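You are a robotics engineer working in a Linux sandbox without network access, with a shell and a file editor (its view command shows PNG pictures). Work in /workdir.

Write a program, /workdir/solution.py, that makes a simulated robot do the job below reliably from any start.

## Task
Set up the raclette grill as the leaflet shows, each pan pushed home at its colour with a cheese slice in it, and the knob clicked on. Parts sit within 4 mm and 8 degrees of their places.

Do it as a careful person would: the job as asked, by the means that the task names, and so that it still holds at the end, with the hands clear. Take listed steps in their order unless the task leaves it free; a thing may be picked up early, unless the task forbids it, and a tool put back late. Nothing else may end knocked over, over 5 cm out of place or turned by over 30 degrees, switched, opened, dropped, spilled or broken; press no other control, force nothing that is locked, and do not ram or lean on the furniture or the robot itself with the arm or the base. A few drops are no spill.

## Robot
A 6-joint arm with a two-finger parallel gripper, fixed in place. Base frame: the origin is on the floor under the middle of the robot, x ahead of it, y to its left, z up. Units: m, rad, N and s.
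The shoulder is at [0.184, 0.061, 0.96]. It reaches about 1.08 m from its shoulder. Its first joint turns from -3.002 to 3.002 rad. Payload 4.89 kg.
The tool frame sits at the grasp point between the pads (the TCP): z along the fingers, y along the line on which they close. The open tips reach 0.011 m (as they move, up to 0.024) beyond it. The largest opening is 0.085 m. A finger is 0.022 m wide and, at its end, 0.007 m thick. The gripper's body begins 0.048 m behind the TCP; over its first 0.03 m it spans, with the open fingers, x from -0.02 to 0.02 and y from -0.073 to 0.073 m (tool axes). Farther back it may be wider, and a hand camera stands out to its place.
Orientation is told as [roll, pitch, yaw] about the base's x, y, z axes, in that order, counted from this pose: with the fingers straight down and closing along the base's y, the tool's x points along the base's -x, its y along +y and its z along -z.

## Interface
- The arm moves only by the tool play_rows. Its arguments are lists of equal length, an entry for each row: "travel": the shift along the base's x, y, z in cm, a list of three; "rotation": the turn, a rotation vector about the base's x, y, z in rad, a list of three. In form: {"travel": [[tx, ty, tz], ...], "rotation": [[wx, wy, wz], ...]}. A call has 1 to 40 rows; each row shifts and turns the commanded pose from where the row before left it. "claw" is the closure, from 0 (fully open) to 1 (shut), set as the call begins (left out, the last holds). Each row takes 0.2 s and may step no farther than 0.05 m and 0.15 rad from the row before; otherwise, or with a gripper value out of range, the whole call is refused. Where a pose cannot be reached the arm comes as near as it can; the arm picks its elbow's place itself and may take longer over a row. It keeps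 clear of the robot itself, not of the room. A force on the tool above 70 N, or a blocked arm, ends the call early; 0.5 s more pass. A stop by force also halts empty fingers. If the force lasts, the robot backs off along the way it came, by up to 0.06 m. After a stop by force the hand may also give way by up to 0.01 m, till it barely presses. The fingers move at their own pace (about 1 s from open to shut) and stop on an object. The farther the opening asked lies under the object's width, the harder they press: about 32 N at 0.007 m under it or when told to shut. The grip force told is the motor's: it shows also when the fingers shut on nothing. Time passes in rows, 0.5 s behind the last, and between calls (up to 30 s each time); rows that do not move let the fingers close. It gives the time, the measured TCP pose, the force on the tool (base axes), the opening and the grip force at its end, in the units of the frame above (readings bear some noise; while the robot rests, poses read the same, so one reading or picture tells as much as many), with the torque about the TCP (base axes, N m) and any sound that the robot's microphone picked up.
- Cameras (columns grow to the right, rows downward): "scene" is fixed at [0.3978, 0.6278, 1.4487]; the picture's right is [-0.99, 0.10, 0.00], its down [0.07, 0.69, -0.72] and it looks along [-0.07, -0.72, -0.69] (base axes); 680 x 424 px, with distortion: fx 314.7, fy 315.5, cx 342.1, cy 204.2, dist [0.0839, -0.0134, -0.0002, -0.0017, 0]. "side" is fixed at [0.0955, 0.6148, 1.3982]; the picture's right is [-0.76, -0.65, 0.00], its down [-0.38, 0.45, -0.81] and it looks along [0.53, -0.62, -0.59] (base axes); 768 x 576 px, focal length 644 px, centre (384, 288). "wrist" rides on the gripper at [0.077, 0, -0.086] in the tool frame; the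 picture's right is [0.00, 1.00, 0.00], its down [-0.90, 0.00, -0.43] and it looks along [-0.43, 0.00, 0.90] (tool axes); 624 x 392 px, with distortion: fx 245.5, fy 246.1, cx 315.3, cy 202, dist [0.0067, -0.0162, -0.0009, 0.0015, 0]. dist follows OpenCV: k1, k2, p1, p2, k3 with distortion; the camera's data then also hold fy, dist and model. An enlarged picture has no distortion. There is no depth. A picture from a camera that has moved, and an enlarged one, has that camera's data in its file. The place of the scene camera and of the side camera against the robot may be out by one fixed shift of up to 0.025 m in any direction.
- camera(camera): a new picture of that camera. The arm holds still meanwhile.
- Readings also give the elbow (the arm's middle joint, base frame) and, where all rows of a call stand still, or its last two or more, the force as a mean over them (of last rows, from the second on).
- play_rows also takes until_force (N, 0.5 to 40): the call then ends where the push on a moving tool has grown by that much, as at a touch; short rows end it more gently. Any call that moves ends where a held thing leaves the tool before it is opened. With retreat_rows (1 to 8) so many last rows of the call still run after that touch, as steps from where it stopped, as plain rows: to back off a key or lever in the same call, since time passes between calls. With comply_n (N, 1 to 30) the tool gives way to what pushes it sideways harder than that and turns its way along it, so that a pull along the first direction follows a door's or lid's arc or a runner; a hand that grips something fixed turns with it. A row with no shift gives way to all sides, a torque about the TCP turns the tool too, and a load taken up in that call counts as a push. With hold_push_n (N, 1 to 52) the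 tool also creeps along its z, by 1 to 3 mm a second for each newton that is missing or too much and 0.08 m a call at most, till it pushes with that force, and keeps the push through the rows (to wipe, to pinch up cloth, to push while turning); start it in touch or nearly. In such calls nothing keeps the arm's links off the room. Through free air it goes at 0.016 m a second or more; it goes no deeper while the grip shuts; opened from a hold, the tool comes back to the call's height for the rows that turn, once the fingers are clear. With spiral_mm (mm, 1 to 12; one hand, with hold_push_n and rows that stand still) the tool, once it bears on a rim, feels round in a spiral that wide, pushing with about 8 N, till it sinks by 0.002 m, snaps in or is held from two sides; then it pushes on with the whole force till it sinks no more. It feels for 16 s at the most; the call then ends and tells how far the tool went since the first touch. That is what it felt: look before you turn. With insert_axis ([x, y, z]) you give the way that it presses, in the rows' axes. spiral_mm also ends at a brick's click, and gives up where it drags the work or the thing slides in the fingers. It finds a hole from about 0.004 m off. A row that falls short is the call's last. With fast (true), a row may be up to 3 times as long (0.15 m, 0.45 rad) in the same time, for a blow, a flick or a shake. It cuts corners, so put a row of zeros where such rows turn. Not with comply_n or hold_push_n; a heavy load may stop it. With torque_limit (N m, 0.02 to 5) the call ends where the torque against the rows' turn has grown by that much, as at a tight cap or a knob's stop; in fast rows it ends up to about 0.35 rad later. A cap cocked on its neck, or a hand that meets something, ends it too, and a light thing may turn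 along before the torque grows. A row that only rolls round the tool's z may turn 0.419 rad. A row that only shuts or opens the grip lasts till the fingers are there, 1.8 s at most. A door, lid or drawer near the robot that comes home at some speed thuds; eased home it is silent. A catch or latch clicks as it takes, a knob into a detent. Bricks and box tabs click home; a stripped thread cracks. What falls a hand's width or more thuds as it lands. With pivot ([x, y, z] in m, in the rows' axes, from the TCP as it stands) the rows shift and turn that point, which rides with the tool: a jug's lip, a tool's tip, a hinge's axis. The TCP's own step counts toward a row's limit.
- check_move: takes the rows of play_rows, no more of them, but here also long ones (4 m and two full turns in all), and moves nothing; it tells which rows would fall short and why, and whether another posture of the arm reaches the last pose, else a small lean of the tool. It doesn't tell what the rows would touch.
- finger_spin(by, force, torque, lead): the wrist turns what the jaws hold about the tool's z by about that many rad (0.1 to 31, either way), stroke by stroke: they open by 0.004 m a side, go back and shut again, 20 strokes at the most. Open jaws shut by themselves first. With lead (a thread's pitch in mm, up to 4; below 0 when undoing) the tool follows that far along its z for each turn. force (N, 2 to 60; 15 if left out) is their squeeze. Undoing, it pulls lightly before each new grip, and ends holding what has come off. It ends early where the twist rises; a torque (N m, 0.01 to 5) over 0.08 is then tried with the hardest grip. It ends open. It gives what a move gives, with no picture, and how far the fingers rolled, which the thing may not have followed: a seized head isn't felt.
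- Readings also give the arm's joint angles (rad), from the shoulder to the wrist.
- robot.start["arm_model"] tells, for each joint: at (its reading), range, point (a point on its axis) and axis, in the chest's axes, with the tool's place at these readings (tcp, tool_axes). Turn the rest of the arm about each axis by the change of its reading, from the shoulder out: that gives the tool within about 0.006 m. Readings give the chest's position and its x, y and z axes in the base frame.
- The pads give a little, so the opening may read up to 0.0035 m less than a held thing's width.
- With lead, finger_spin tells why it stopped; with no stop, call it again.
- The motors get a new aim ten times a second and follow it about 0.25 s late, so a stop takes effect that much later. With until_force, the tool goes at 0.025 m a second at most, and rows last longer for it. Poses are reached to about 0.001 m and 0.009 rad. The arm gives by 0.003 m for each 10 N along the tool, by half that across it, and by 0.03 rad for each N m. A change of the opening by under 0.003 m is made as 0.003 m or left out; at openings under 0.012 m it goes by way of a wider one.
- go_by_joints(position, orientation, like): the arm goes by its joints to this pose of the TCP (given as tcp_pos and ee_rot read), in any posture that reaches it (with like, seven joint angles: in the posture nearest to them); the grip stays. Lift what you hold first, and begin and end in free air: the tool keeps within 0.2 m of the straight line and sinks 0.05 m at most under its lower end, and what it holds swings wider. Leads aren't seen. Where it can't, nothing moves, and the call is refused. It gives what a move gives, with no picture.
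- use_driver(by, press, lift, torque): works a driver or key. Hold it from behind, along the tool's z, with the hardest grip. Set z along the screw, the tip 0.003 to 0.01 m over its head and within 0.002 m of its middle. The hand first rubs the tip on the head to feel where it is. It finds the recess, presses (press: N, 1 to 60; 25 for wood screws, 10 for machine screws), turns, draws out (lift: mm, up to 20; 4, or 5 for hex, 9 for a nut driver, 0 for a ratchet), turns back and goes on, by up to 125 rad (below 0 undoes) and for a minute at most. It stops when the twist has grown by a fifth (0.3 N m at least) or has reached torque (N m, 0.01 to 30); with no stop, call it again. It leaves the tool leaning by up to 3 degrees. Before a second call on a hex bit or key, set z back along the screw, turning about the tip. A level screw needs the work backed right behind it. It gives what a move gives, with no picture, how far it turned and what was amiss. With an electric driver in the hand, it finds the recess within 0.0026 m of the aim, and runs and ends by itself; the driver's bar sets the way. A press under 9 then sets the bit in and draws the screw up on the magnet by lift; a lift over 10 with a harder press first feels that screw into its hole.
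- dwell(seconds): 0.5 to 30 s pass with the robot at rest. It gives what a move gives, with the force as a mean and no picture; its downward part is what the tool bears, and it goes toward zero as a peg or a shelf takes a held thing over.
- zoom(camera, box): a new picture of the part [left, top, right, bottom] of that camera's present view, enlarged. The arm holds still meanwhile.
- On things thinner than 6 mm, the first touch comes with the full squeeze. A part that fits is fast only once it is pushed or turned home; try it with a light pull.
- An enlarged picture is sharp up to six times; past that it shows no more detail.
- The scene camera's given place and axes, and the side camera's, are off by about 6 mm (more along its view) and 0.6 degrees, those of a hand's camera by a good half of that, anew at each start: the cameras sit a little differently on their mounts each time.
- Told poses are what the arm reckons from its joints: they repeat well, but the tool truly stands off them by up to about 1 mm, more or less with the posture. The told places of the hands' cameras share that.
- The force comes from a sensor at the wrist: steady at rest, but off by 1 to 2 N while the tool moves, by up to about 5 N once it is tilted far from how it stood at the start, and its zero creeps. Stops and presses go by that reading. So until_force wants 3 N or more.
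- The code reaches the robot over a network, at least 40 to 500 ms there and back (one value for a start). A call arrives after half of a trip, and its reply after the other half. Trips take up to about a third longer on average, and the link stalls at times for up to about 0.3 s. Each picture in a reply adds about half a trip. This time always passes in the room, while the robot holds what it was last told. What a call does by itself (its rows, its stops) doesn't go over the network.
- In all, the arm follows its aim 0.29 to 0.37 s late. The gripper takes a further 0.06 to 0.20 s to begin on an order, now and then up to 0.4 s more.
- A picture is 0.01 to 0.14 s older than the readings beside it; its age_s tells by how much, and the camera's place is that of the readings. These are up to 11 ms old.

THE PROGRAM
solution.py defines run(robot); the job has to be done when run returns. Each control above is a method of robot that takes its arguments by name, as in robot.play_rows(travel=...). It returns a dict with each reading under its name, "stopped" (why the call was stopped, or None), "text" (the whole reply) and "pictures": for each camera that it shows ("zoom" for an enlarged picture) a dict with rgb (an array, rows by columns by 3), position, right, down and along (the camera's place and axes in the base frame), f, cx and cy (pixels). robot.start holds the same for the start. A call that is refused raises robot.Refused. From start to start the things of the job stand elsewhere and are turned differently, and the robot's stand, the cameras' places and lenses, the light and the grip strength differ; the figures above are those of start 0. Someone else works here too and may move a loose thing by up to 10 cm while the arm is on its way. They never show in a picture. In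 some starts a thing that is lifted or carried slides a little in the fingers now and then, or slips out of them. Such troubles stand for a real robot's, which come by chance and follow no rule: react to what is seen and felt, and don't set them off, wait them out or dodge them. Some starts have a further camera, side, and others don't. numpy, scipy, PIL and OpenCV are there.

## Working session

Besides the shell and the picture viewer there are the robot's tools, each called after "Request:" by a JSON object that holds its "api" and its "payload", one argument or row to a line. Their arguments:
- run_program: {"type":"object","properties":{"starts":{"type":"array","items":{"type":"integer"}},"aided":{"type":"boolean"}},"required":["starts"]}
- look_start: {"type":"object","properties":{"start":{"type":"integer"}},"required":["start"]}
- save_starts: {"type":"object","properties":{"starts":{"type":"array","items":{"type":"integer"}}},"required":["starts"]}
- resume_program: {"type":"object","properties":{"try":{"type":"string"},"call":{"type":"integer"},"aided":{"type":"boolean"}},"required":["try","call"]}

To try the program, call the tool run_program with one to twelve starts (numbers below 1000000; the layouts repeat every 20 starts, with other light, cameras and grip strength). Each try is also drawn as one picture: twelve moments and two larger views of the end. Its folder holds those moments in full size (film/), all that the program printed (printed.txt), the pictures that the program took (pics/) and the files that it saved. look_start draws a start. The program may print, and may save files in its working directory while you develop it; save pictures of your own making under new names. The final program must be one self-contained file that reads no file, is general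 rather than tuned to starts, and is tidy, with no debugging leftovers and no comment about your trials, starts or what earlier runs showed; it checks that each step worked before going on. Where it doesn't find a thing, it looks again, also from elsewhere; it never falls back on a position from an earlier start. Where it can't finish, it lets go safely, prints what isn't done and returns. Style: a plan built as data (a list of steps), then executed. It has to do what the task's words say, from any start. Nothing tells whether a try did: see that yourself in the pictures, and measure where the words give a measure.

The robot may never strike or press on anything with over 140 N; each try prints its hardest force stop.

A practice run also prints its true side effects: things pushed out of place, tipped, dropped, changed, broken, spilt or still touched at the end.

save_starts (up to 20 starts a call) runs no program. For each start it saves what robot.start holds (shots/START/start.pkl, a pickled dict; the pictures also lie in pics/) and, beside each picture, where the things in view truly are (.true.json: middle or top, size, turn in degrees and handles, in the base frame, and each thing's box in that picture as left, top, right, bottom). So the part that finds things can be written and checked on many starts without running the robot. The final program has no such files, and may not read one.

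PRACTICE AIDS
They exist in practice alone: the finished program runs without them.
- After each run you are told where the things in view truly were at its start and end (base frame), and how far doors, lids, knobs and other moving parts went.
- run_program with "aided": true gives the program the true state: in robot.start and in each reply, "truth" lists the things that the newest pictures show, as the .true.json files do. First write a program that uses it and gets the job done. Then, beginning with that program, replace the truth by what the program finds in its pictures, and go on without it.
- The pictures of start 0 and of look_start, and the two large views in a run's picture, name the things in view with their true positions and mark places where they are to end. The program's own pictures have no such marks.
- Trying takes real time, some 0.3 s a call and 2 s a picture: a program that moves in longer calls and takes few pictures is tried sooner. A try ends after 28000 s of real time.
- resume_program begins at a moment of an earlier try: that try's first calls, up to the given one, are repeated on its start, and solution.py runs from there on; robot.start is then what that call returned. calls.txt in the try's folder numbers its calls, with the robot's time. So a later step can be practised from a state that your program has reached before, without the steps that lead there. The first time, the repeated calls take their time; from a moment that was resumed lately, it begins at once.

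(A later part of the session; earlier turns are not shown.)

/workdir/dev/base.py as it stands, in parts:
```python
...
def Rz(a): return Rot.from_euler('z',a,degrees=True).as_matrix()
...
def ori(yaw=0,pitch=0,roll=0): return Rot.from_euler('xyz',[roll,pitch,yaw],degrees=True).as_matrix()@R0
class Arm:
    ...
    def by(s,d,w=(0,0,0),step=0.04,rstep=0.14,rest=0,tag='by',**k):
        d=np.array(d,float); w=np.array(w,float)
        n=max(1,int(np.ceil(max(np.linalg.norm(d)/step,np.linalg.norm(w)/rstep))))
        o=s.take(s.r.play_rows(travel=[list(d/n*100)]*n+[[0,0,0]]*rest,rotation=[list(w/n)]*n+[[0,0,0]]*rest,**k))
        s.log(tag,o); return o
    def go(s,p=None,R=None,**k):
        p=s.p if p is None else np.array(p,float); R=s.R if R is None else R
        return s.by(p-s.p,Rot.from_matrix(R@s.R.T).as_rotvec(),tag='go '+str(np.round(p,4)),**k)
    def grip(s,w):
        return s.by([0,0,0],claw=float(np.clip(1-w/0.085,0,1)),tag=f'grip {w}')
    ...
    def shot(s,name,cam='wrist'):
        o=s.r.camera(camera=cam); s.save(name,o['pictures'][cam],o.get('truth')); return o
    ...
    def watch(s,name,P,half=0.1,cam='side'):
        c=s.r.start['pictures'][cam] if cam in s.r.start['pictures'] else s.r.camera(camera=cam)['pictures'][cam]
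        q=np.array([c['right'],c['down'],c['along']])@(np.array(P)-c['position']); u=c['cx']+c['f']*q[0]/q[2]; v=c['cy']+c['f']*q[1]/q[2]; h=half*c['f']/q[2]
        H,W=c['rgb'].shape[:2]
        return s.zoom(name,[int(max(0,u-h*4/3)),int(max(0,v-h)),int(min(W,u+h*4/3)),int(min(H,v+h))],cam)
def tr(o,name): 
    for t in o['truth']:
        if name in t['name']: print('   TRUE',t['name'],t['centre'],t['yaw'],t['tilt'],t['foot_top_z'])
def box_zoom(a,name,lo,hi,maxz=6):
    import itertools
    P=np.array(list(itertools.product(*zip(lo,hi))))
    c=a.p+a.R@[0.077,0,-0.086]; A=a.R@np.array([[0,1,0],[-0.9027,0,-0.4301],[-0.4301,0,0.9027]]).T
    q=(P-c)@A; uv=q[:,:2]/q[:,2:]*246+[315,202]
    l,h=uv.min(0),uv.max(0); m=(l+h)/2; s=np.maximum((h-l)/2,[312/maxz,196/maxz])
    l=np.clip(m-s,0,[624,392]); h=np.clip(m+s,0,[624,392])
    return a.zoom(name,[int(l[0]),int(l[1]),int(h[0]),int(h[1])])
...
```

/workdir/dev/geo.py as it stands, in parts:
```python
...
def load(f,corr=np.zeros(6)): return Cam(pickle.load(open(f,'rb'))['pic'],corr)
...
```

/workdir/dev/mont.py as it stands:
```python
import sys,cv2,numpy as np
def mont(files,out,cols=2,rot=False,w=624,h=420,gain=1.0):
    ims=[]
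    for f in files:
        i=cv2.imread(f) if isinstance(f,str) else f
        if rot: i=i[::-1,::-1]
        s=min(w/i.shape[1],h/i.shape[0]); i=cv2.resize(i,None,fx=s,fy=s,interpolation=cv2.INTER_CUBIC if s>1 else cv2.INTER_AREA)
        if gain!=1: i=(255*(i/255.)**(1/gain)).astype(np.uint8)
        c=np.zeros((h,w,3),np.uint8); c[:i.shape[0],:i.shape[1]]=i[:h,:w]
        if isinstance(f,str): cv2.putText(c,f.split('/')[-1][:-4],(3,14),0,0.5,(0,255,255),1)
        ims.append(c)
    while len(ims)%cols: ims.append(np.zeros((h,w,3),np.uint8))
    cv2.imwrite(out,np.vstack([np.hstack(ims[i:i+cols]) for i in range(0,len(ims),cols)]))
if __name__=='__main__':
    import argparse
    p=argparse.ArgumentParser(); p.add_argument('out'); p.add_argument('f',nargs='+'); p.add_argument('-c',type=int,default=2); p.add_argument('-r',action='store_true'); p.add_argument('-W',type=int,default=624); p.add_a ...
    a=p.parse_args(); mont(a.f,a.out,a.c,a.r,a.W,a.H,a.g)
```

```bash
cd /workdir && cat solution.py | tail -80; python3 -c "
import pickle
t=pickle.load(open('runs/007_start3/truth.dat','rb'))
for x in t: print(x)
"
```

```text
import numpy as np, cv2, pickle
from scipy.spatial.transform import Rotation as Rot
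R0=np.diag([-1.,1,-1])
def Rz(a): return Rot.from_euler('z',a,degrees=True).as_matrix()
def Ry(a): return Rot.from_euler('y',a,degrees=True).as_matrix()
def Rx(a): return Rot.from_euler('x',a,degrees=True).as_matrix()
def ori(yaw=0,pitch=0,roll=0): return Rot.from_euler('xyz',[roll,pitch,yaw],degrees=True).as_matrix()@R0
class Arm:
    def __init__(s,robot):
        s.r=robot; s.take(robot.start); s.truth={}
    def take(s,o):
        s.o=o
        if 'tcp_pos' in o:
            s.p=np.array(o['tcp_pos']); s.R=Rot.from_euler('xyz',o['ee_rot']).as_matrix()@R0
        return o
    def log(s,tag,o):
        known=('time','tcp_pos','ee_rot','wrist_force','ft_torque','opening','gripper_force','joint','elbow','chest')
        extra=[l for l in o['text'].split('\n') if not l.startswith(known)]
        print(tag,o['time'],o['tcp_pos'],o['ee_rot'],'F',o['wrist_force'],o['ft_torque'],'op',o['opening'],o['gripper_force'],o['stopped'] or '',extra or '')
    def by(s,d,w=(0,0,0),step=0.04,rstep=0.14,rest=0,tag='by',**k):
        d=np.array(d,float); w=np.array(w,float)
        n=max(1,int(np.ceil(max(np.linalg.norm(d)/step,np.linalg.norm(w)/rstep))))
        o=s.take(s.r.play_rows(travel=[list(d/n*100)]*n+[[0,0,0]]*rest,rotation=[list(w/n)]*n+[[0,0,0]]*rest,**k))
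        s.log(tag,o); return o
    def go(s,p=None,R=None,**k):
        p=s.p if p is None else np.array(p,float); R=s.R if R is None else R
        return s.by(p-s.p,Rot.from_matrix(R@s.R.T).as_rotvec(),tag='go '+str(np.round(p,4)),**k)
    def grip(s,w):
        return s.by([0,0,0],claw=float(np.clip(1-w/0.085,0,1)),tag=f'grip {w}')
    def check(s,p,R):
        return s.r.check_move(travel=[list((np.array(p)-s.p)*100)],rotation=[list(Rot.from_matrix(R@s.R.T).as_rotvec())])
    def save(s,name,pic,truth=None):
        pickle.dump(dict(pic=pic,tcp=s.p,R=s.R,opening=s.o['opening'],truth=truth),open(name+'.pkl','wb'))
        cv2.imwrite(name+'.png',pic['rgb'][:,:,::-1])
    def shot(s,name,cam='wrist'):
        o=s.r.camera(camera=cam); s.save(name,o['pictures'][cam],o.get('truth')); return o
    def zoom(s,name,box,cam='wrist'):
        o=s.r.zoom(camera=cam,box=box); s.save(name,o['pictures']['zoom'],o.get('truth')); return o
    def watch(s,name,P,half=0.1,cam='side'):
        c=s.r.start['pictures'][cam] if cam in s.r.start['pictures'] else s.r.camera(camera=cam)['pictures'][cam]
        q=np.array([c['right'],c['down'],c['along']])@(np.array(P)-c['position']); u=c['cx']+c['f']*q[0]/q[2]; v=c['cy']+c['f']*q[1]/q[2]; h=half*c['f']/q[2]
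        H,W=c['rgb'].shape[:2]
        return s.zoom(name,[int(max(0,u-h*4/3)),int(max(0,v-h)),int(min(W,u+h*4/3)),int(min(H,v+h))],cam)
def tr(o,name): 
    for t in o['truth']:
        if name in t['name']: print('   TRUE',t['name'],t['centre'],t['yaw'],t['tilt'],t['foot_top_z'])
def box_zoom(a,name,lo,hi,maxz=6):
    import itertools
    P=np.array(list(itertools.product(*zip(lo,hi))))
    c=a.p+a.R@[0.077,0,-0.086]; A=a.R@np.array([[0,1,0],[-0.9027,0,-0.4301],[-0.4301,0,0.9027]]).T
    q=(P-c)@A; uv=q[:,:2]/q[:,2:]*246+[315,202]
    l,h=uv.min(0),uv.max(0); m=(l+h)/2; s=np.maximum((h-l)/2,[312/maxz,196/maxz])
    l=np.clip(m-s,0,[624,392]); h=np.clip(m+s,0,[624,392])
    return a.zoom(name,[int(l[0]),int(l[1]),int(h[0]),int(h[1])])
def camto(a,target,dist,yaw,pitch,off=0):
    R=ori(yaw,pitch); d=R@Ry(off)@np.array([-0.43,0,0.903]); p=np.array(target)-d*dist-R@[0.077,0,-0.086]
    return a.go(p,R,step=0.048)
def run(robot):
    a=Arm(robot)
    a.go([0.56,0.05,1.14],ori(0,12),step=0.048); T=a.shot('survey')['truth']
    get=lambda n:[t for t in T if n in t['name']]
    g=np.array(get('grill')[0]['centre']); e=np.array([0.08,0.19,0.045])
    for i,(yaw,pitch,d) in enumerate(((0,0,0.33),(50,5,0.33),(-50,5,0.33))):
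        camto(a,g+[0,0,0.02],d,yaw,pitch,12); box_zoom(a,f'g{i}',g-e,g+e)
        if i==0: a.zoom('fing',[190,200,440,340])
    c=np.array(get('green')[0]['centre'])+[-0.04,0.04,0]
    camto(a,c,0.33,0,5,12); a.shot('tl_full'); e=np.array([0.17,0.13,0.03]); box_zoom(a,'tl',c-e,c+e)
    for n in ('yellow','blue'):
        c=np.array(get(n)[0]['centre']); a.go(c+[0,-0.053,0.11],ori(90,15),claw=0.5,rest=2); e=np.array([0.05,0.08,0.02]); box_zoom(a,n,c-e,c+e)
    c=np.array(sorted(t['centre'] for t in get('slice'))[1]); a.go(c+[-0.03,0,0.085],ori(0,-30),claw=0.2,rest=2); e=np.array([0.04,0.05,0.04]); box_zoom(a,'slice',c-e,c+e)
    a.go([0.55,0.1,1.0],ori(0),claw=0)
    c=np.mean([t['centre'] for t in get('plate')],0)+[0.02,-0.045,0]
    camto(a,c,0.36,0,5,12); a.shot('tr_full'); e=np.array([0.17,0.13,0.06]); box_zoom(a,'tr',c-e,c+e)
    for n in ('ribbed','pancake'):
        c=np.array(get(n)[0]['centre']); a.go(c+[0.045,0,0.14],ori(-90),claw=0.6,rest=2); e=np.array([0.075,0.075,0.02]); box_zoom(a,n,c-e,c+e)
    c=np.array(sorted(t['centre'] for t in get('scraper'))[1]); a.go(c+[0,0,0.115],ori(-90)); e=np.array([0.04,0.03,0.065]); box_zoom(a,'scraper',c-e,c+e)
    c=np.array(get('knob')[0]['centre']); a.go(c+[0,0,0.15],ori(-135),claw=0.45,rest=2); e=np.array([0.03,0.03,0.02]); box_zoom(a,'knob',c-e,c+e)
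    pickle.dump(T,open('truth.dat','wb'))
    print('\n'*3000)
{'name': 'raclette grill', 'centre': [0.503, 0.04, 0.784], 'size': [0.344, 0.112, 0.088], 'yaw': -90.0, 'tilt': 0, 'foot_top_z': [0.74, 0.828]}
{'name': 'red raclette pan', 'centre': [0.38, 0.325, 0.755], 'size': [0.063, 0.134, 0.018], 'yaw': 0.0, 'tilt': 0, 'foot_top_z': [0.746, 0.764]}
{'name': 'yellow raclette pan', 'centre': [0.459, 0.325, 0.755], 'size': [0.063, 0.134, 0.018], 'yaw': 0.0, 'tilt': 0, 'foot_top_z': [0.746, 0.764]}
{'name': 'green raclette pan', 'centre': [0.538, 0.325, 0.755], 'size': [0.063, 0.134, 0.018], 'yaw': 0.0, 'tilt': 0, 'foot_top_z': [0.746, 0.764]}
{'name': 'blue raclette pan', 'centre': [0.617, 0.324, 0.755], 'size': [0.063, 0.134, 0.018], 'yaw': 0.0, 'tilt': 0, 'foot_top_z': [0.746, 0.764]}
{'name': 'raclette slice', 'centre': [0.393, 0.447, 0.771], 'size': [0.05, 0.05, 0.008], 'yaw': -90.0, 'tilt': 90, 'foot_top_z': [0.746, 0.796]}
{'name': 'raclette slice', 'centre': [0.603, 0.447, 0.771], 'size': [0.05, 0.05, 0.008], 'yaw': -90.0, 'tilt': 90, 'foot_top_z': [0.746, 0.796]}
{'name': 'raclette slice', 'centre': [0.463, 0.447, 0.771], 'size': [0.05, 0.05, 0.008], 'yaw': -90.0, 'tilt': 90, 'foot_top_z': [0.746, 0.796]}
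{'name': 'raclette slice', 'centre': [0.533, 0.447, 0.771], 'size': [0.05, 0.05, 0.008], 'yaw': -90.0, 'tilt': 90, 'foot_top_z': [0.746, 0.796]}
{'name': 'ribbed plate', 'centre': [0.548, -0.25, 0.76], 'size': [0.134, 0.104, 0.028], 'yaw': -90.0, 'tilt': 0, 'foot_top_z': [0.746, 0.774]}
{'name': 'pancake plate', 'centre': [0.409, -0.234, 0.76], 'size': [0.134, 0.104, 0.028], 'yaw': -176.0, 'tilt': 0, 'foot_top_z': [0.746, 0.774]}
{'name': 'cheese scraper', 'centre': [0.562, -0.373, 0.802], 'size': [0.02, 0.007, 0.112], 'yaw': -90.0, 'tilt': 1, 'foot_top_z': [0.746, 0.858]}
{'name': 'cheese scraper', 'centre': [0.506, -0.373, 0.802], 'size': [0.02, 0.007, 0.112], 'yaw': -90.0, 'tilt': 1, 'foot_top_z': [0.746, 0.858]}
{'name': 'cheese scraper', 'centre': [0.45, -0.373, 0.802], 'size': [0.02, 0.007, 0.112], 'yaw': -90.0, 'tilt': 1, 'foot_top_z': [0.746, 0.858]}
{'name': 'cheese scraper', 'centre': [0.393, -0.373, 0.802], 'size': [0.02, 0.007, 0.112], 'yaw': -90.0, 'tilt': 1, 'foot_top_z': [0.746, 0.858]}
{'name': 'heat knob', 'centre': [0.623, -0.37, 0.756], 'size': [0.028, 0.028, 0.02], 'yaw': -90.0, 'tilt': 0, 'foot_top_z': [0.746, 0.766]}
```

View /workdir/start0/pics/000_side.png

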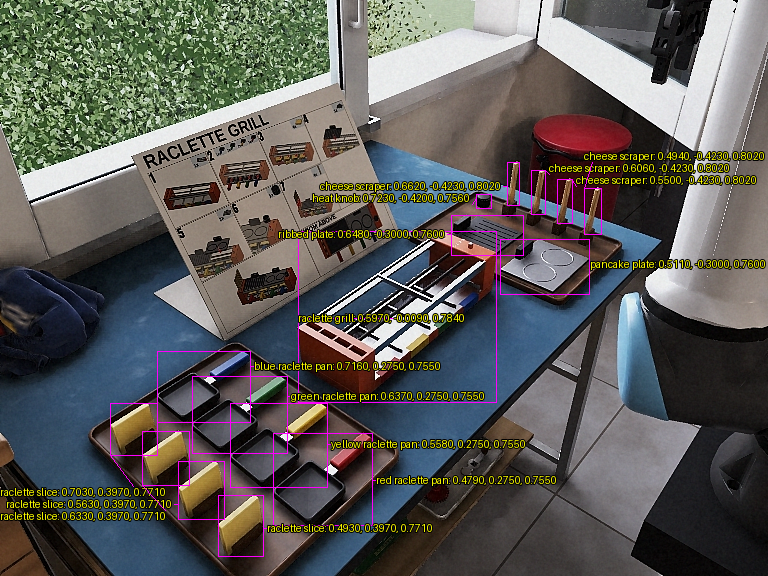

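```bash
cd /workdir && d=runs/007_start3; python3 dev/mont.py v/a.png $d/survey.png $d/g0.png $d/g1.png $d/tl.png $d/tr.png $d/yellow.png $d/slice.png $d/ribbed.png $d/scraper.png $d/knob.png $d/fing.png $d/pancake.png -c 3 -W 520 -H 330
```

```text
(no output)
```

View /workdir/v/a.png

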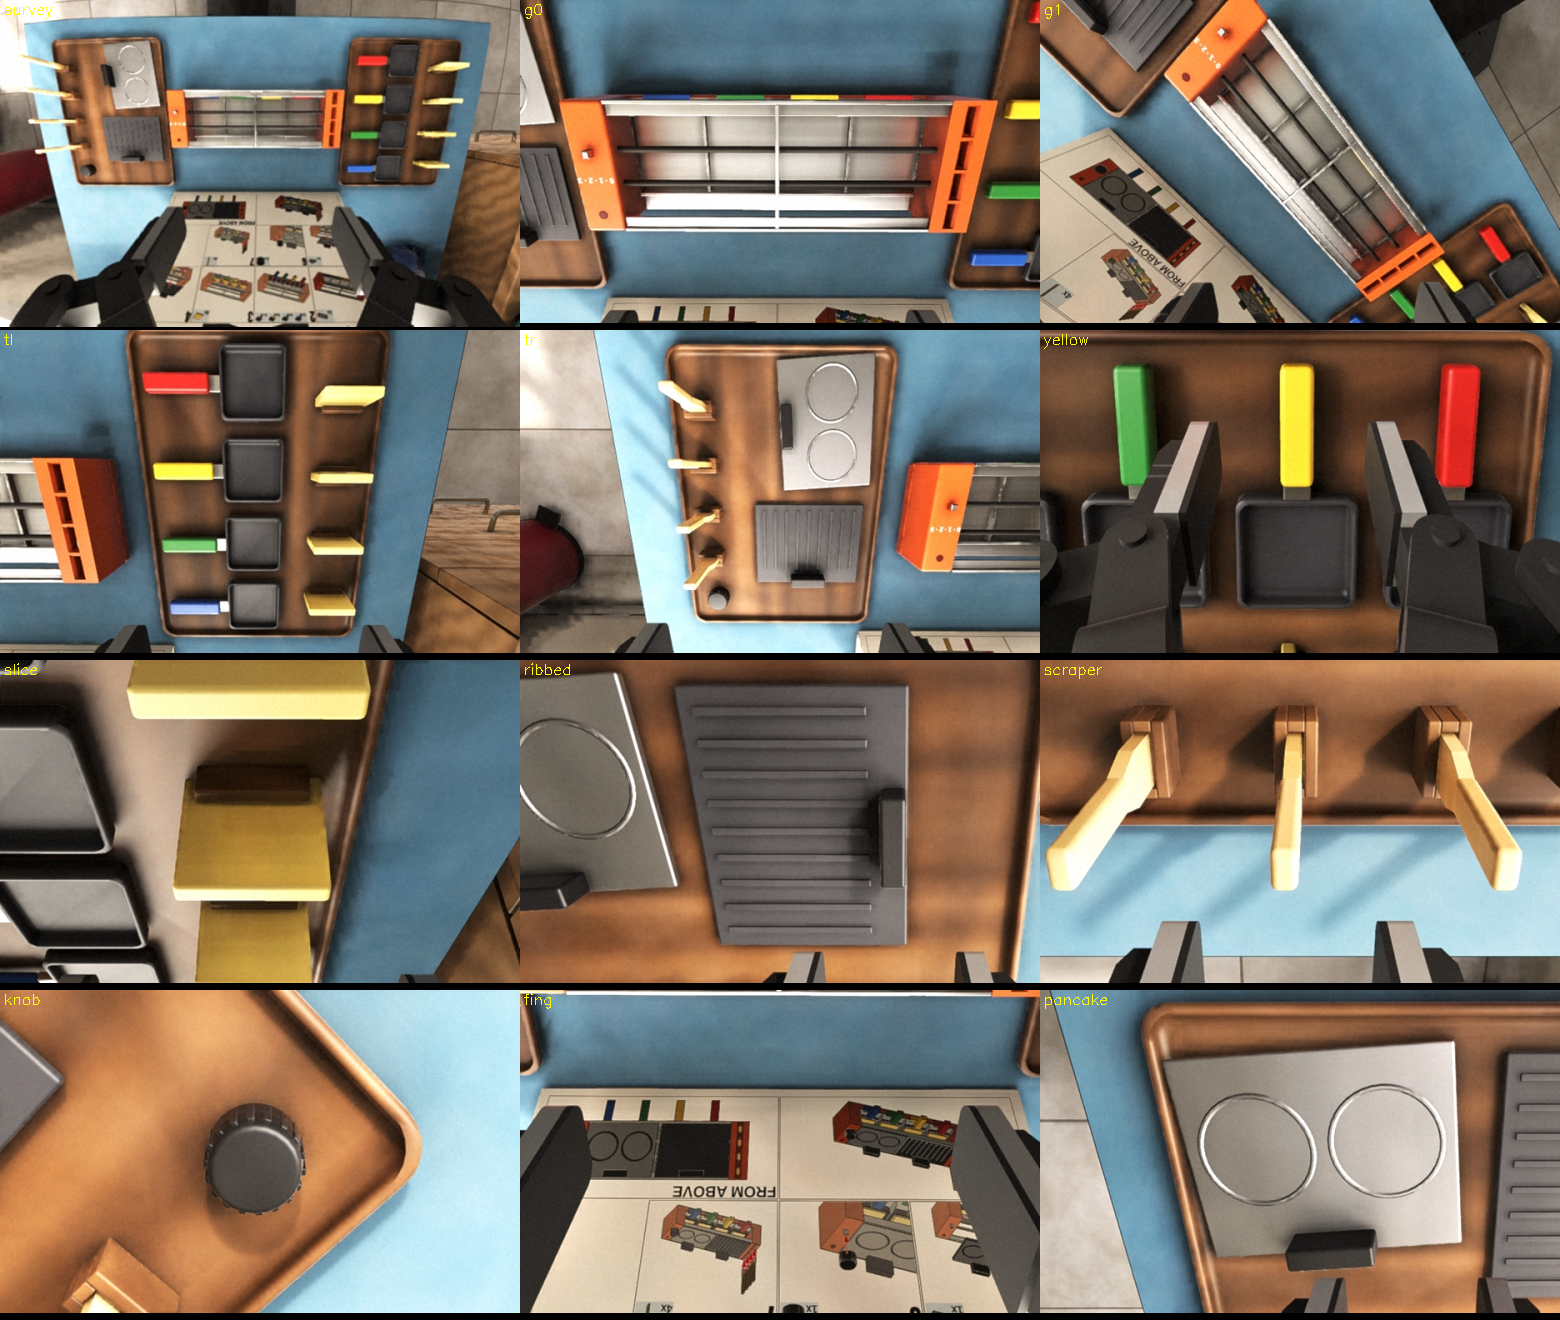

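```bash
cd /workdir && ls v runs/002_start0 runs/003_start0 runs/004_start0 | head -150
```

```text
runs/002_start0:
calls.txt
film
film.png
leaf.pkl
leaf.png
leaf00.pkl
leaf00.png
leaf01.pkl
leaf01.png
leaf02.pkl
leaf02.png
leaf10.pkl
leaf10.png
leaf11.pkl
leaf11.png
leaf12.pkl
leaf12.png
leaf20.pkl
leaf20.png
leaf21.pkl
leaf21.png
leaf22.pkl
leaf22.png
leafz.pkl
leafz.png
over.pkl
over.png
pics
printed.txt
solution.py

runs/003_start0:
above.pkl
above.png
calls.txt
film
film.png
fin.pkl
fin.png
front.pkl
front.png
frontz0.pkl
frontz0.png
frontz1.pkl
frontz1.png
grill.pkl
grill.png
grill0.pkl
grill0.png
grill1.pkl
grill1.png
grill2.pkl
grill2.png
grill3.pkl
grill3.png
leaf.pkl
leaf.png
pans.pkl
pans.png
pics
plates.pkl
plates.png
printed.txt
solution.py
step1.pkl
step1.png
step2.pkl
step2.png
step3.pkl
step3.png
step4.pkl
step4.png
step5.pkl
step5.png
step6.pkl
step6.png
step7.pkl
step7.png
step8.pkl
step8.png

runs/004_start0:
calls.txt
corr.npy
film
film.png
g_a.pkl
g_a.png
g_a2.pkl
g_a2.png
g_a2_z0.pkl
g_a2_z0.png
g_a_z0.pkl
g_a_z0.png
g_b.pkl
g_b.png
g_b2.pkl
g_b2.png
g_b2_z0.pkl
g_b2_z0.png
g_b_z0.pkl
g_b_z0.png
g_c.pkl
g_c.png
g_c_z0.pkl
g_c_z0.png
g_d.pkl
g_d.png
g_d_z0.pkl
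g_d_z0.png
g_e.pkl
g_e.png
g_e_z0.pkl
g_e_z0.png
hand.pkl
hand.png
hs.pkl
hs.png
hs2.pkl
hs2.png
knob.pkl
knob.png
knob_z0.pkl
knob_z0.png
knobb.pkl
knobb.png
knobb_z0.pkl
knobb_z0.png
midr.pkl
midr.png
midr_z0.pkl
midr_z0.png
pan.pkl
pan.png
pan_z0.pkl
pan_z0.png
panb.pkl
panb.png
panb_z0.pkl
panb_z0.png
pics
plate.pkl
plate.png
plate_z0.pkl
plate_z0.png
printed.txt
scr.pkl
scr.png
scr_z0.pkl
```

```bash
cd /workdir && d=runs/003_start0; python3 dev/mont.py v/a.png $d/step2.png $d/step3.png $d/step6.png $d/step7.png -c 2 -W 700 -H 450 -r -g 1.3
```

```text
(no output)
```

View /workdir/v/a.png

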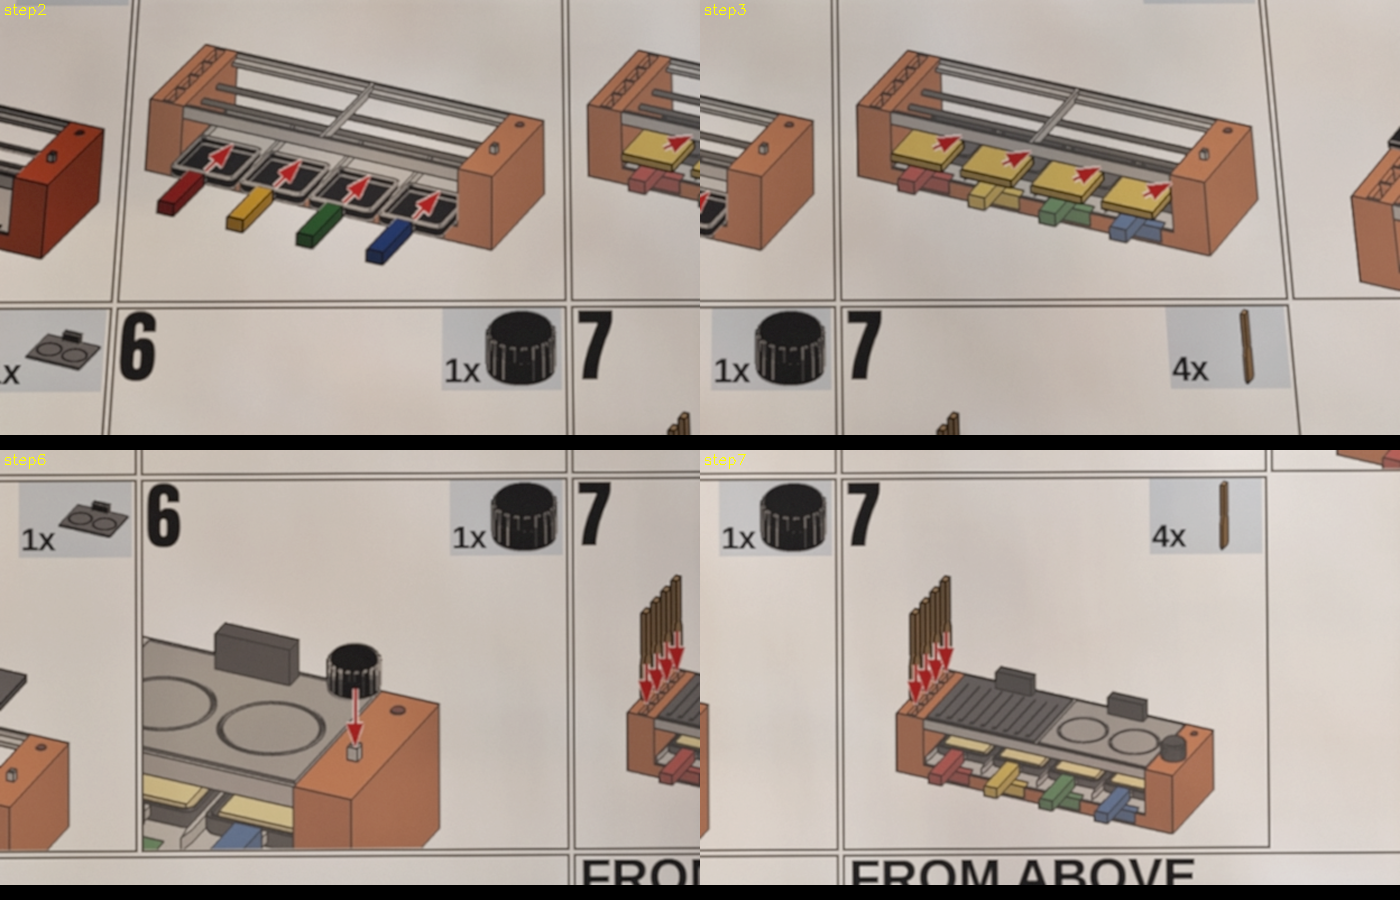

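```bash
cd /workdir && cat dev/base.py > solution.py && cat >> solution.py <<'EOF'
def run(robot):
    a=Arm(robot)
    a.go([0.56,0.05,1.14],ori(0,12),step=0.048); T=a.shot('survey')['truth']
    get=lambda n:[t for t in T if n in t['name']]
    g=get('grill')[0]; G=Rz(g['yaw']); O=np.array(g['centre'][:2]+[0.74])
    W=lambda X,Y,Z:O+G@np.array([X,Y,Z])/1000
    gy=g['yaw']+90
    # knob
    c=np.array(get('knob')[0]['centre'])
    a.go([c[0],c[1],0.95],ori(-90),claw=0.45)
    a.go([c[0],c[1],0.95],ori(-135))
    a.go([c[0],c[1],0.772]); box_zoom(a,'k0',c-0.03,c+0.03)
    a.grip(0.0); a.by([0,0,0.15]); box_zoom(a,'k1',a.p-[.03,.03,.04],a.p+[.03,.03,.02])
    S=W(155,-14.5,88)
    a.go(S+[0,0,0.08],ori(-135+gy+30))
    a.go(S+[0,0,0.032]); box_zoom(a,'k2',S-0.03,S+0.03); a.watch('k2s',S,0.06)
    a.by([0,0,-0.02],step=0.002,until_force=4)
    a.by([0,0,0],rest=2)
    o=a.shot('k3'); tr(o,'knob')
    for i in range(4):
        a.by([0,0,-0.002],rest=2)
    o=a.shot('k4'); tr(o,'knob'); a.watch('k4s',S,0.06)
    for i in range(4):
        a.by([0,0,0],[0,0,-0.17],rest=2)
    o=a.shot('k5'); tr(o,'knob'); a.watch('k5s',S,0.06)
    a.by([0,0,-0.008],step=0.002,until_force=25,rest=2)
    a.grip(0.045); a.by([0,0,0.08]); o=a.shot('k6'); tr(o,'knob'); tr(o,'grill');box_zoom(a,'k6z',S-0.03,S+0.03)
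    # scraper
    s=sorted(t['centre'] for t in get('scraper'))
    for i,Y in enumerate((-40.5,-13.5)):
        c=np.array(s[i]); a.go([c[0],c[1],0.95],ori(-90),claw=0.7)
        a.go([c[0],c[1],0.862]); a.grip(0); a.by([0,0,0.13]); box_zoom(a,f's{i}a',a.p-[.03,.03,.13],a.p+[.03,.03,.02])
        S=W(-155,Y,79.5)
        a.go(S+[0,0,0.17],ori(gy)); a.go(S+[0,0,0.126]); box_zoom(a,f's{i}b',S-0.03,S+0.05); a.watch(f's{i}s',S,0.08)
        a.by([0,0,-0.085],step=0.004,until_force=4); a.by([0,0,0],rest=2)
        a.grip(0.02); a.by([0,0,0.06]); o=a.shot(f's{i}c'); tr(o,'scraper')
        a.by([0,0,0.03])
EOF
```

```text
(no output)
```

Request:
{"api": "run_program", "payload": {
  "starts": [0],
  "aided": true
}}

```text
start 0: the program ran to its end; ended at 87 s after 63 calls; force stops 0; side effects: none; picture: runs/009_start0/film.png
truly, at the start (base frame, m): raclette grill middle [0.597, -0.009, 0.784], turned -89.0 degrees; red raclette pan middle [0.479, 0.275, 0.755], turned 0.0 degrees; yellow raclette pan middle [0.558, 0.275, 0.755], turned 0.0 degrees; green raclette pan middle [0.637, 0.275, 0.755], turned 0.0 degrees; blue raclette pan middle [0.716, 0.275, 0.755], turned 0.0 degrees; raclette slice middle [0.493, 0.397, 0.771], turned -90.0 degrees; raclette slice middle [0.703, 0.397, 0.771], turned -90.0 degrees; raclette slice middle [0.563, 0.397, 0.771], turned -90.0 degrees; raclette slice middle [0.633, 0.397, 0.771], turned -90.0 degrees; ribbed plate middle [0.648, -0.3, 0.76], turned -90.0 degrees; pancake plate middle [0.511, -0.3, 0.76], turned -90.0 degrees; cheese scraper middle [0.662, -0.423, 0.802], turned -90.0 degrees; cheese scraper middle [0.606, -0.423, 0.802], turned -90.0 degrees; cheese scraper middle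 [0.55, -0.423, 0.802], turned -90.0 degrees; cheese scraper middle [0.494, -0.423, 0.802], turned -90.0 degrees; heat knob middle [0.723, -0.42, 0.756], turned -90.0 degrees
truly, at the end (base frame, m): raclette grill middle [0.597, -0.009, 0.784], turned -89.0 degrees; red raclette pan middle [0.479, 0.275, 0.755], turned 0.0 degrees; yellow raclette pan middle [0.558, 0.275, 0.755], turned 0.0 degrees; green raclette pan middle [0.637, 0.275, 0.755], turned 0.0 degrees; blue raclette pan middle [0.716, 0.275, 0.755], turned 0.0 degrees; raclette slice middle [0.493, 0.397, 0.771], turned -90.0 degrees; raclette slice middle [0.703, 0.397, 0.771], turned -90.0 degrees; raclette slice middle [0.563, 0.397, 0.771], turned -90.0 degrees; raclette slice middle [0.633, 0.397, 0.771], turned -90.0 degrees; ribbed plate middle [0.648, -0.3, 0.76], turned -90.0 degrees; pancake plate middle [0.511, -0.3, 0.76], turned -90.0 degrees; cheese scraper middle [0.663, -0.423, 0.802], turned -90.0 degrees; cheese scraper middle [0.607, -0.423, 0.802], turned -90.0 degrees; cheese scraper middle [0.58, 0.146, 0.836], turned 1.0 degrees; cheese scraper middle [0.553, 0.146, 0.836], turned 1.0 degrees; heat knob middle [0.585, -0.164, 0.829], turned -101.0 degrees
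05, -0.4, 0.19]']
by 62.9 [0.554, 0.1448, 0.9559] [0.007, 0.0, 0.016] F [0.1, 0.4, -1.1] [-0.05, 0.0, -0.02] op 0.0201 0.1  
   TRUE cheese scraper [0.662, -0.423, 0.802] -90.0 1 [0.746, 0.858]
   TRUE cheese scraper [0.606, -0.423, 0.802] -90.0 1 [0.746, 0.858]
   TRUE cheese scraper [0.55, -0.423, 0.802] -90.0 1 [0.746, 0.858]
   TRUE cheese scraper [0.553, 0.146, 0.836] 1.0 0 [0.78, 0.892]
by 64.1 [0.5539, 0.1448, 0.9862] [0.007, 0.0, 0.016] F [-0.1, 0.4, -0.3] [-0.06, -0.02, -0.02] op 0.0201 0.0  
go [ 0.55  -0.423  0.95 ] 68.0 [0.5496, -0.4237, 0.9493] [-0.002, 0.0, -1.569] F [0.1, 0.6, -0.2] [-0.09, 0.01, -0.01] op 0.0258 0.0  
go [ 0.55  -0.423  0.862] 69.4 [0.55, -0.4231, 0.862] [-0.002, 0.0, -1.567] F [0.7, -0.2, -0.5] [0.03, 0.09, 0.0] op 0.0258 0.0  
grip 0 71.0 [0.55, -0.4231, 0.862] [-0.002, 0.0, -1.567] F [0.4, -0.2, -0.3] [0.02, 0.02, 0.0] op 0.0068 31.6  ['mean force: [0.52, 0.07, -0.18]']
by 72.6 [0.5498, -0.4231, 0.9924] [-0.002, 0.0, -1.567] F [-0.8, 0.0, 0.5] [-0.01, -0.12, -0.01] op 0.0068 31.3  
go [0.5808 0.1457 0.9895] 76.6 [0.5815, 0.1457, 0.9894] [0.003, 0.005, 0.012] F [0.4, 0.1, -0.4] [-0.01, 0.02, -0.01] op 0.0068 32.0  
go [0.5808 0.1457 0.9455] 77.8 [0.5807, 0.1458, 0.9457] [0.003, 0.003, 0.011] F [0.1, 0.1, -0.2] [-0.01, 0.0, 0.01] op 0.0068 31.8  
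by 82.0 [0.5811, 0.1458, 0.8962] [0.003, 0.003, 0.011] F [0.1, 0.6, 0.0] [-0.07, -0.01, 0.01] op 0.0068 31.3 stopped in row 15: the force on the tool changed by as much as was asked; the commanded pose now lies on the row's line, as far along as the tool got ["stopped in row 15: the force on the tool changed by as much as was asked; the commanded pose now lies on the row's line, as far along as the tool got"]
by 83.3 [0.5812, 0.1458, 0.8963] [0.003, 0.003, 0.011] F [0.0, 0.9, -0.3] [-0.11, -0.01, 0.01] op 0.0068 31.8  ['mean force: [-0.02, 0.56, -0.05]']
grip 0.02 84.7 [0.5812, 0.1458, 0.8963] [0.003, 0.003, 0.011] F [0.0, 0.5, -0.2] [-0.07, -0.02, 0.0] op 0.0201 0.1  ['mean force: [0.0, 0.5, -0.19]']
by 85.9 [0.581, 0.1458, 0.9563] [0.003, 0.003, 0.011] F [-0.4, 0.3, -0.8] [-0.04, -0.06, -0.02] op 0.0201 0.0  
   TRUE cheese scraper [0.663, -0.423, 0.802] -90.0 0 [0.746, 0.858]
   TRUE cheese scraper [0.607, -0.423, 0.802] -90.0 0 [0.746, 0.858]
   TRUE cheese scraper [0.58, 0.146, 0.836] 1.0 0 [0.78, 0.892]
   TRUE cheese scraper [0.553, 0.146, 0.836] 1.0 0 [0.78, 0.892]
by 87.2 [0.581, 0.1458, 0.986] [0.003, 0.003, 0.011] F [0.3, 0.3, -0.6] [-0.04, 0.03, -0.02] op 0.0201 0.1
```

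```bash
cd /workdir && d=runs/009_start0; head -42 $d/printed.txt | cut -c1-260; python3 dev/mont.py v/a.png $d/k0.png $d/k1.png $d/k2.png $d/k2s.png $d/k4s.png $d/k6z.png $d/s0a.png $d/s0b.png $d/s1b.png -c 3 -W 520 -H 330
```

```text
go [0.56 0.05 1.14] 3.1 [0.5591, 0.0508, 1.1401] [-0.002, 0.208, 0.0] F [0.6, -0.3, 0.7] [0.06, 0.04, -0.01] op 0.0853 0.1  
go [ 0.723 -0.42   0.95 ] 7.8 [0.7233, -0.4192, 0.9498] [0.002, 0.002, -1.569] F [-0.4, -0.2, 0.3] [0.04, -0.06, 0.0] op 0.0473 0.1  
go [ 0.723 -0.42   0.95 ] 10.0 [0.7234, -0.4201, 0.95] [0.0, 0.002, -2.355] F [-0.1, -0.1, -0.1] [0.01, -0.01, -0.01] op 0.0473 0.2  
go [ 0.723 -0.42   0.772] 11.8 [0.7223, -0.42, 0.7722] [0.0, 0.002, -2.355] F [-0.2, 0.1, -0.3] [0.0, -0.03, 0.0] op 0.0473 0.0  
grip 0.0 14.5 [0.7223, -0.4202, 0.7723] [0.0, 0.002, -2.355] F [0.3, 1.0, 1.5] [-0.02, -0.03, 0.0] op 0.0275 31.5  ['mean force: [0.03, 0.36, 0.22]']
by 16.1 [0.7222, -0.4204, 0.9219] [0.0, 0.002, -2.355] F [0.0, 0.1, 0.0] [-0.03, -0.02, -0.02] op 0.0275 31.7  
go [ 0.5852 -0.1642  0.908 ] 18.7 [0.5851, -0.1648, 0.9078] [-0.003, -0.005, -1.817] F [0.0, -0.5, -0.9] [0.08, -0.02, 0.0] op 0.0275 32.1  
go [ 0.5852 -0.1642  0.86  ] 19.9 [0.5855, -0.1639, 0.8604] [-0.003, -0.005, -1.819] F [0.7, -0.4, -0.5] [0.07, 0.09, 0.02] op 0.0275 32.0  
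by 22.4 [0.5853, -0.1641, 0.8522] [-0.003, -0.005, -1.819] F [-0.6, 0.3, -0.5] [-0.06, -0.07, -0.01] op 0.0275 31.7 stopped in row 7: the force on the tool changed by as much as was asked; the commanded pose now lies on the row's line, as far along as the tool
by 23.8 [0.5854, -0.1641, 0.8523] [-0.003, -0.005, -1.819] F [-0.7, 0.1, -0.5] [-0.02, -0.1, -0.01] op 0.0275 32.4  ['mean force: [-0.48, 0.01, -0.45]']
   TRUE heat knob [0.586, -0.164, 0.836] -60.0 1 [0.826, 0.846]
by 25.4 [0.5855, -0.1641, 0.8503] [-0.003, -0.005, -1.819] F [-0.4, -0.4, -0.5] [0.06, -0.06, 0.0] op 0.0275 31.8  ['mean force: [-0.13, -0.39, -0.38]']
by 26.8 [0.5851, -0.164, 0.8484] [-0.003, -0.005, -1.819] F [-0.5, 0.1, -0.1] [-0.05, -0.03, -0.01] op 0.0275 31.7  ['mean force: [-0.51, 0.08, -0.25]']
by 28.2 [0.5854, -0.1642, 0.8468] [-0.003, -0.005, -1.819] F [-0.2, 0.0, 1.0] [-0.01, -0.03, 0.01] op 0.0275 31.8  ['mean force: [-0.07, 0.1, 0.72]']
by 29.6 [0.5857, -0.1643, 0.8467] [-0.005, -0.005, -1.819] F [-3.0, 0.4, 5.0] [0.03, 0.08, 0.01] op 0.0275 31.8  ['mean force: [-3.14, 0.49, 4.72]']
   TRUE heat knob [0.586, -0.164, 0.83] -60.0 1 [0.82, 0.84]
by 31.7 [0.5855, -0.1643, 0.8467] [-0.003, -0.003, -1.985] F [-0.7, 0.1, 4.4] [0.06, 0.04, 0.01] op 0.0275 31.7  ['mean force: [-0.96, 0.29, 4.71]']
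by 33.3 [0.5854, -0.1644, 0.8467] [-0.001, -0.002, -2.157] F [-1.5, 0.5, 5.2] [-0.03, -0.07, 0.0] op 0.0275 31.7  ['mean force: [-1.39, 0.4, 5.17]']
by 34.9 [0.5854, -0.1644, 0.8467] [-0.002, -0.002, -2.327] F [-1.4, 0.3, 4.8] [0.01, -0.05, 0.02] op 0.0275 31.2  ['mean force: [-1.21, 0.24, 5.01]']
by 36.5 [0.5854, -0.1643, 0.8467] [-0.002, -0.002, -2.498] F [-1.3, 0.8, 4.4] [-0.06, 0.01, 0.0] op 0.0275 31.9  ['mean force: [-1.48, 0.51, 4.78]']
   TRUE heat knob [0.586, -0.164, 0.83] -99.0 0 [0.82, 0.84]
by 39.0 [0.5851, -0.1641, 0.8435] [-0.002, -0.002, -2.498] F [-4.8, 2.2, 18.2] [0.1, 0.11, 0.03] op 0.0275 31.6  ['mean force: [-4.86, 2.36, 18.66]', 'heard: snap']
grip 0.045 41.2 [0.5851, -0.1641, 0.8435] [-0.002, -0.002, -2.498] F [-0.2, -0.1, 0.0] [0.03, -0.04, 0.0] op 0.0456 0.1  ['mean force: [0.11, 0.01, 0.17]']
by 42.4 [0.5856, -0.1643, 0.9165] [-0.002, -0.002, -2.498] F [-1.0, 0.0, -0.9] [0.01, -0.14, -0.03] op 0.0456 0.0  
   TRUE heat knob [0.585, -0.164, 0.829] -101.0 0 [0.819, 0.839]
   TRUE raclette grill [0.597, -0.009, 0.784] -89.0 0 [0.74, 0.828]
go [ 0.494 -0.423  0.95 ] 45.0 [0.494, -0.4232, 0.9498] [-0.002, 0.001, -1.569] F [-0.8, 0.3, -0.2] [-0.03, -0.1, -0.01] op 0.0255 0.1  
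go [ 0.494 -0.423  0.862] 46.4 [0.494, -0.4226, 0.8619] [-0.004, -0.001, -1.569] F [0.1, -0.4, 0.3] [0.05, 0.0, 0.01] op 0.0255 0.0  
grip 0 47.8 [0.4941, -0.4226, 0.8619] [-0.002, -0.001, -1.571] F [1.0, 0.1, 0.4] [-0.01, 0.03, 0.01] op 0.0068 31.4  ['mean force: [0.39, 0.09, 0.24]']
by 49.4 [0.4939, -0.4223, 0.992] [-0.004, -0.001, -1.569] F [-0.3, 0.9, -0.5] [-0.12, -0.05, -0.01] op 0.0068 31.7  
go [0.5538 0.1453 0.9895] 53.4 [0.5536, 0.1447, 0.9888] [0.009, 0.005, 0.016] F [0.0, -0.3, -0.4] [0.06, -0.02, 0.0] op 0.0068 31.5  
go [0.5538 0.1453 0.9455] 54.6 [0.554, 0.1452, 0.9458] [0.009, 0.005, 0.016] F [-0.5, 0.6, -0.4] [-0.06, -0.09, 0.01] op 0.0068 31.4  
by 58.8 [0.5538, 0.1449, 0.896] [0.007, 0.002, 0.016] F [-1.1, -0.3, 0.2] [0.05, 0.06, 0.02] op 0.0068 31.5 stopped in row 15: the force on the tool changed by as much as was asked; the commanded pose now lies on the row's line, as far along as the tool got ["
by 60.2 [0.5539, 0.1449, 0.8961] [0.007, 0.002, 0.016] F [-0.7, -0.7, 0.5] [0.09, 0.11, 0.02] op 0.0068 31.6  ['mean force: [-0.9, -0.33, 0.2]']
grip 0.02 61.7 [0.5539, 0.1449, 0.8961] [0.007, 0.002, 0.016] F [0.2, -0.4, 0.1] [0.05, 0.02, 0.01] op 0.0201 0.0  ['mean force: [-0.05, -0.4, 0.19]']
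by 62.9 [0.554, 0.1448, 0.9559] [0.007, 0.0, 0.016] F [0.1, 0.4, -1.1] [-0.05, 0.0, -0.02] op 0.0201 0.1  
   TRUE cheese scraper [0.662, -0.423, 0.802] -90.0 1 [0.746, 0.858]
   TRUE cheese scraper [0.606, -0.423, 0.802] -90.0 1 [0.746, 0.858]
   TRUE cheese scraper [0.55, -0.423, 0.802] -90.0 1 [0.746, 0.858]
   TRUE cheese scraper [0.553, 0.146, 0.836] 1.0 0 [0.78, 0.892]
by 64.1 [0.5539, 0.1448, 0.9862] [0.007, 0.0, 0.016] F [-0.1, 0.4, -0.3] [-0.06, -0.02, -0.02] op 0.0201 0.0  
go [ 0.55  -0.423  0.95 ] 68.0 [0.5496, -0.4237, 0.9493] [-0.002, 0.0, -1.569] F [0.1, 0.6, -0.2] [-0.09, 0.01, -0.01] op 0.0258 0.0  
```

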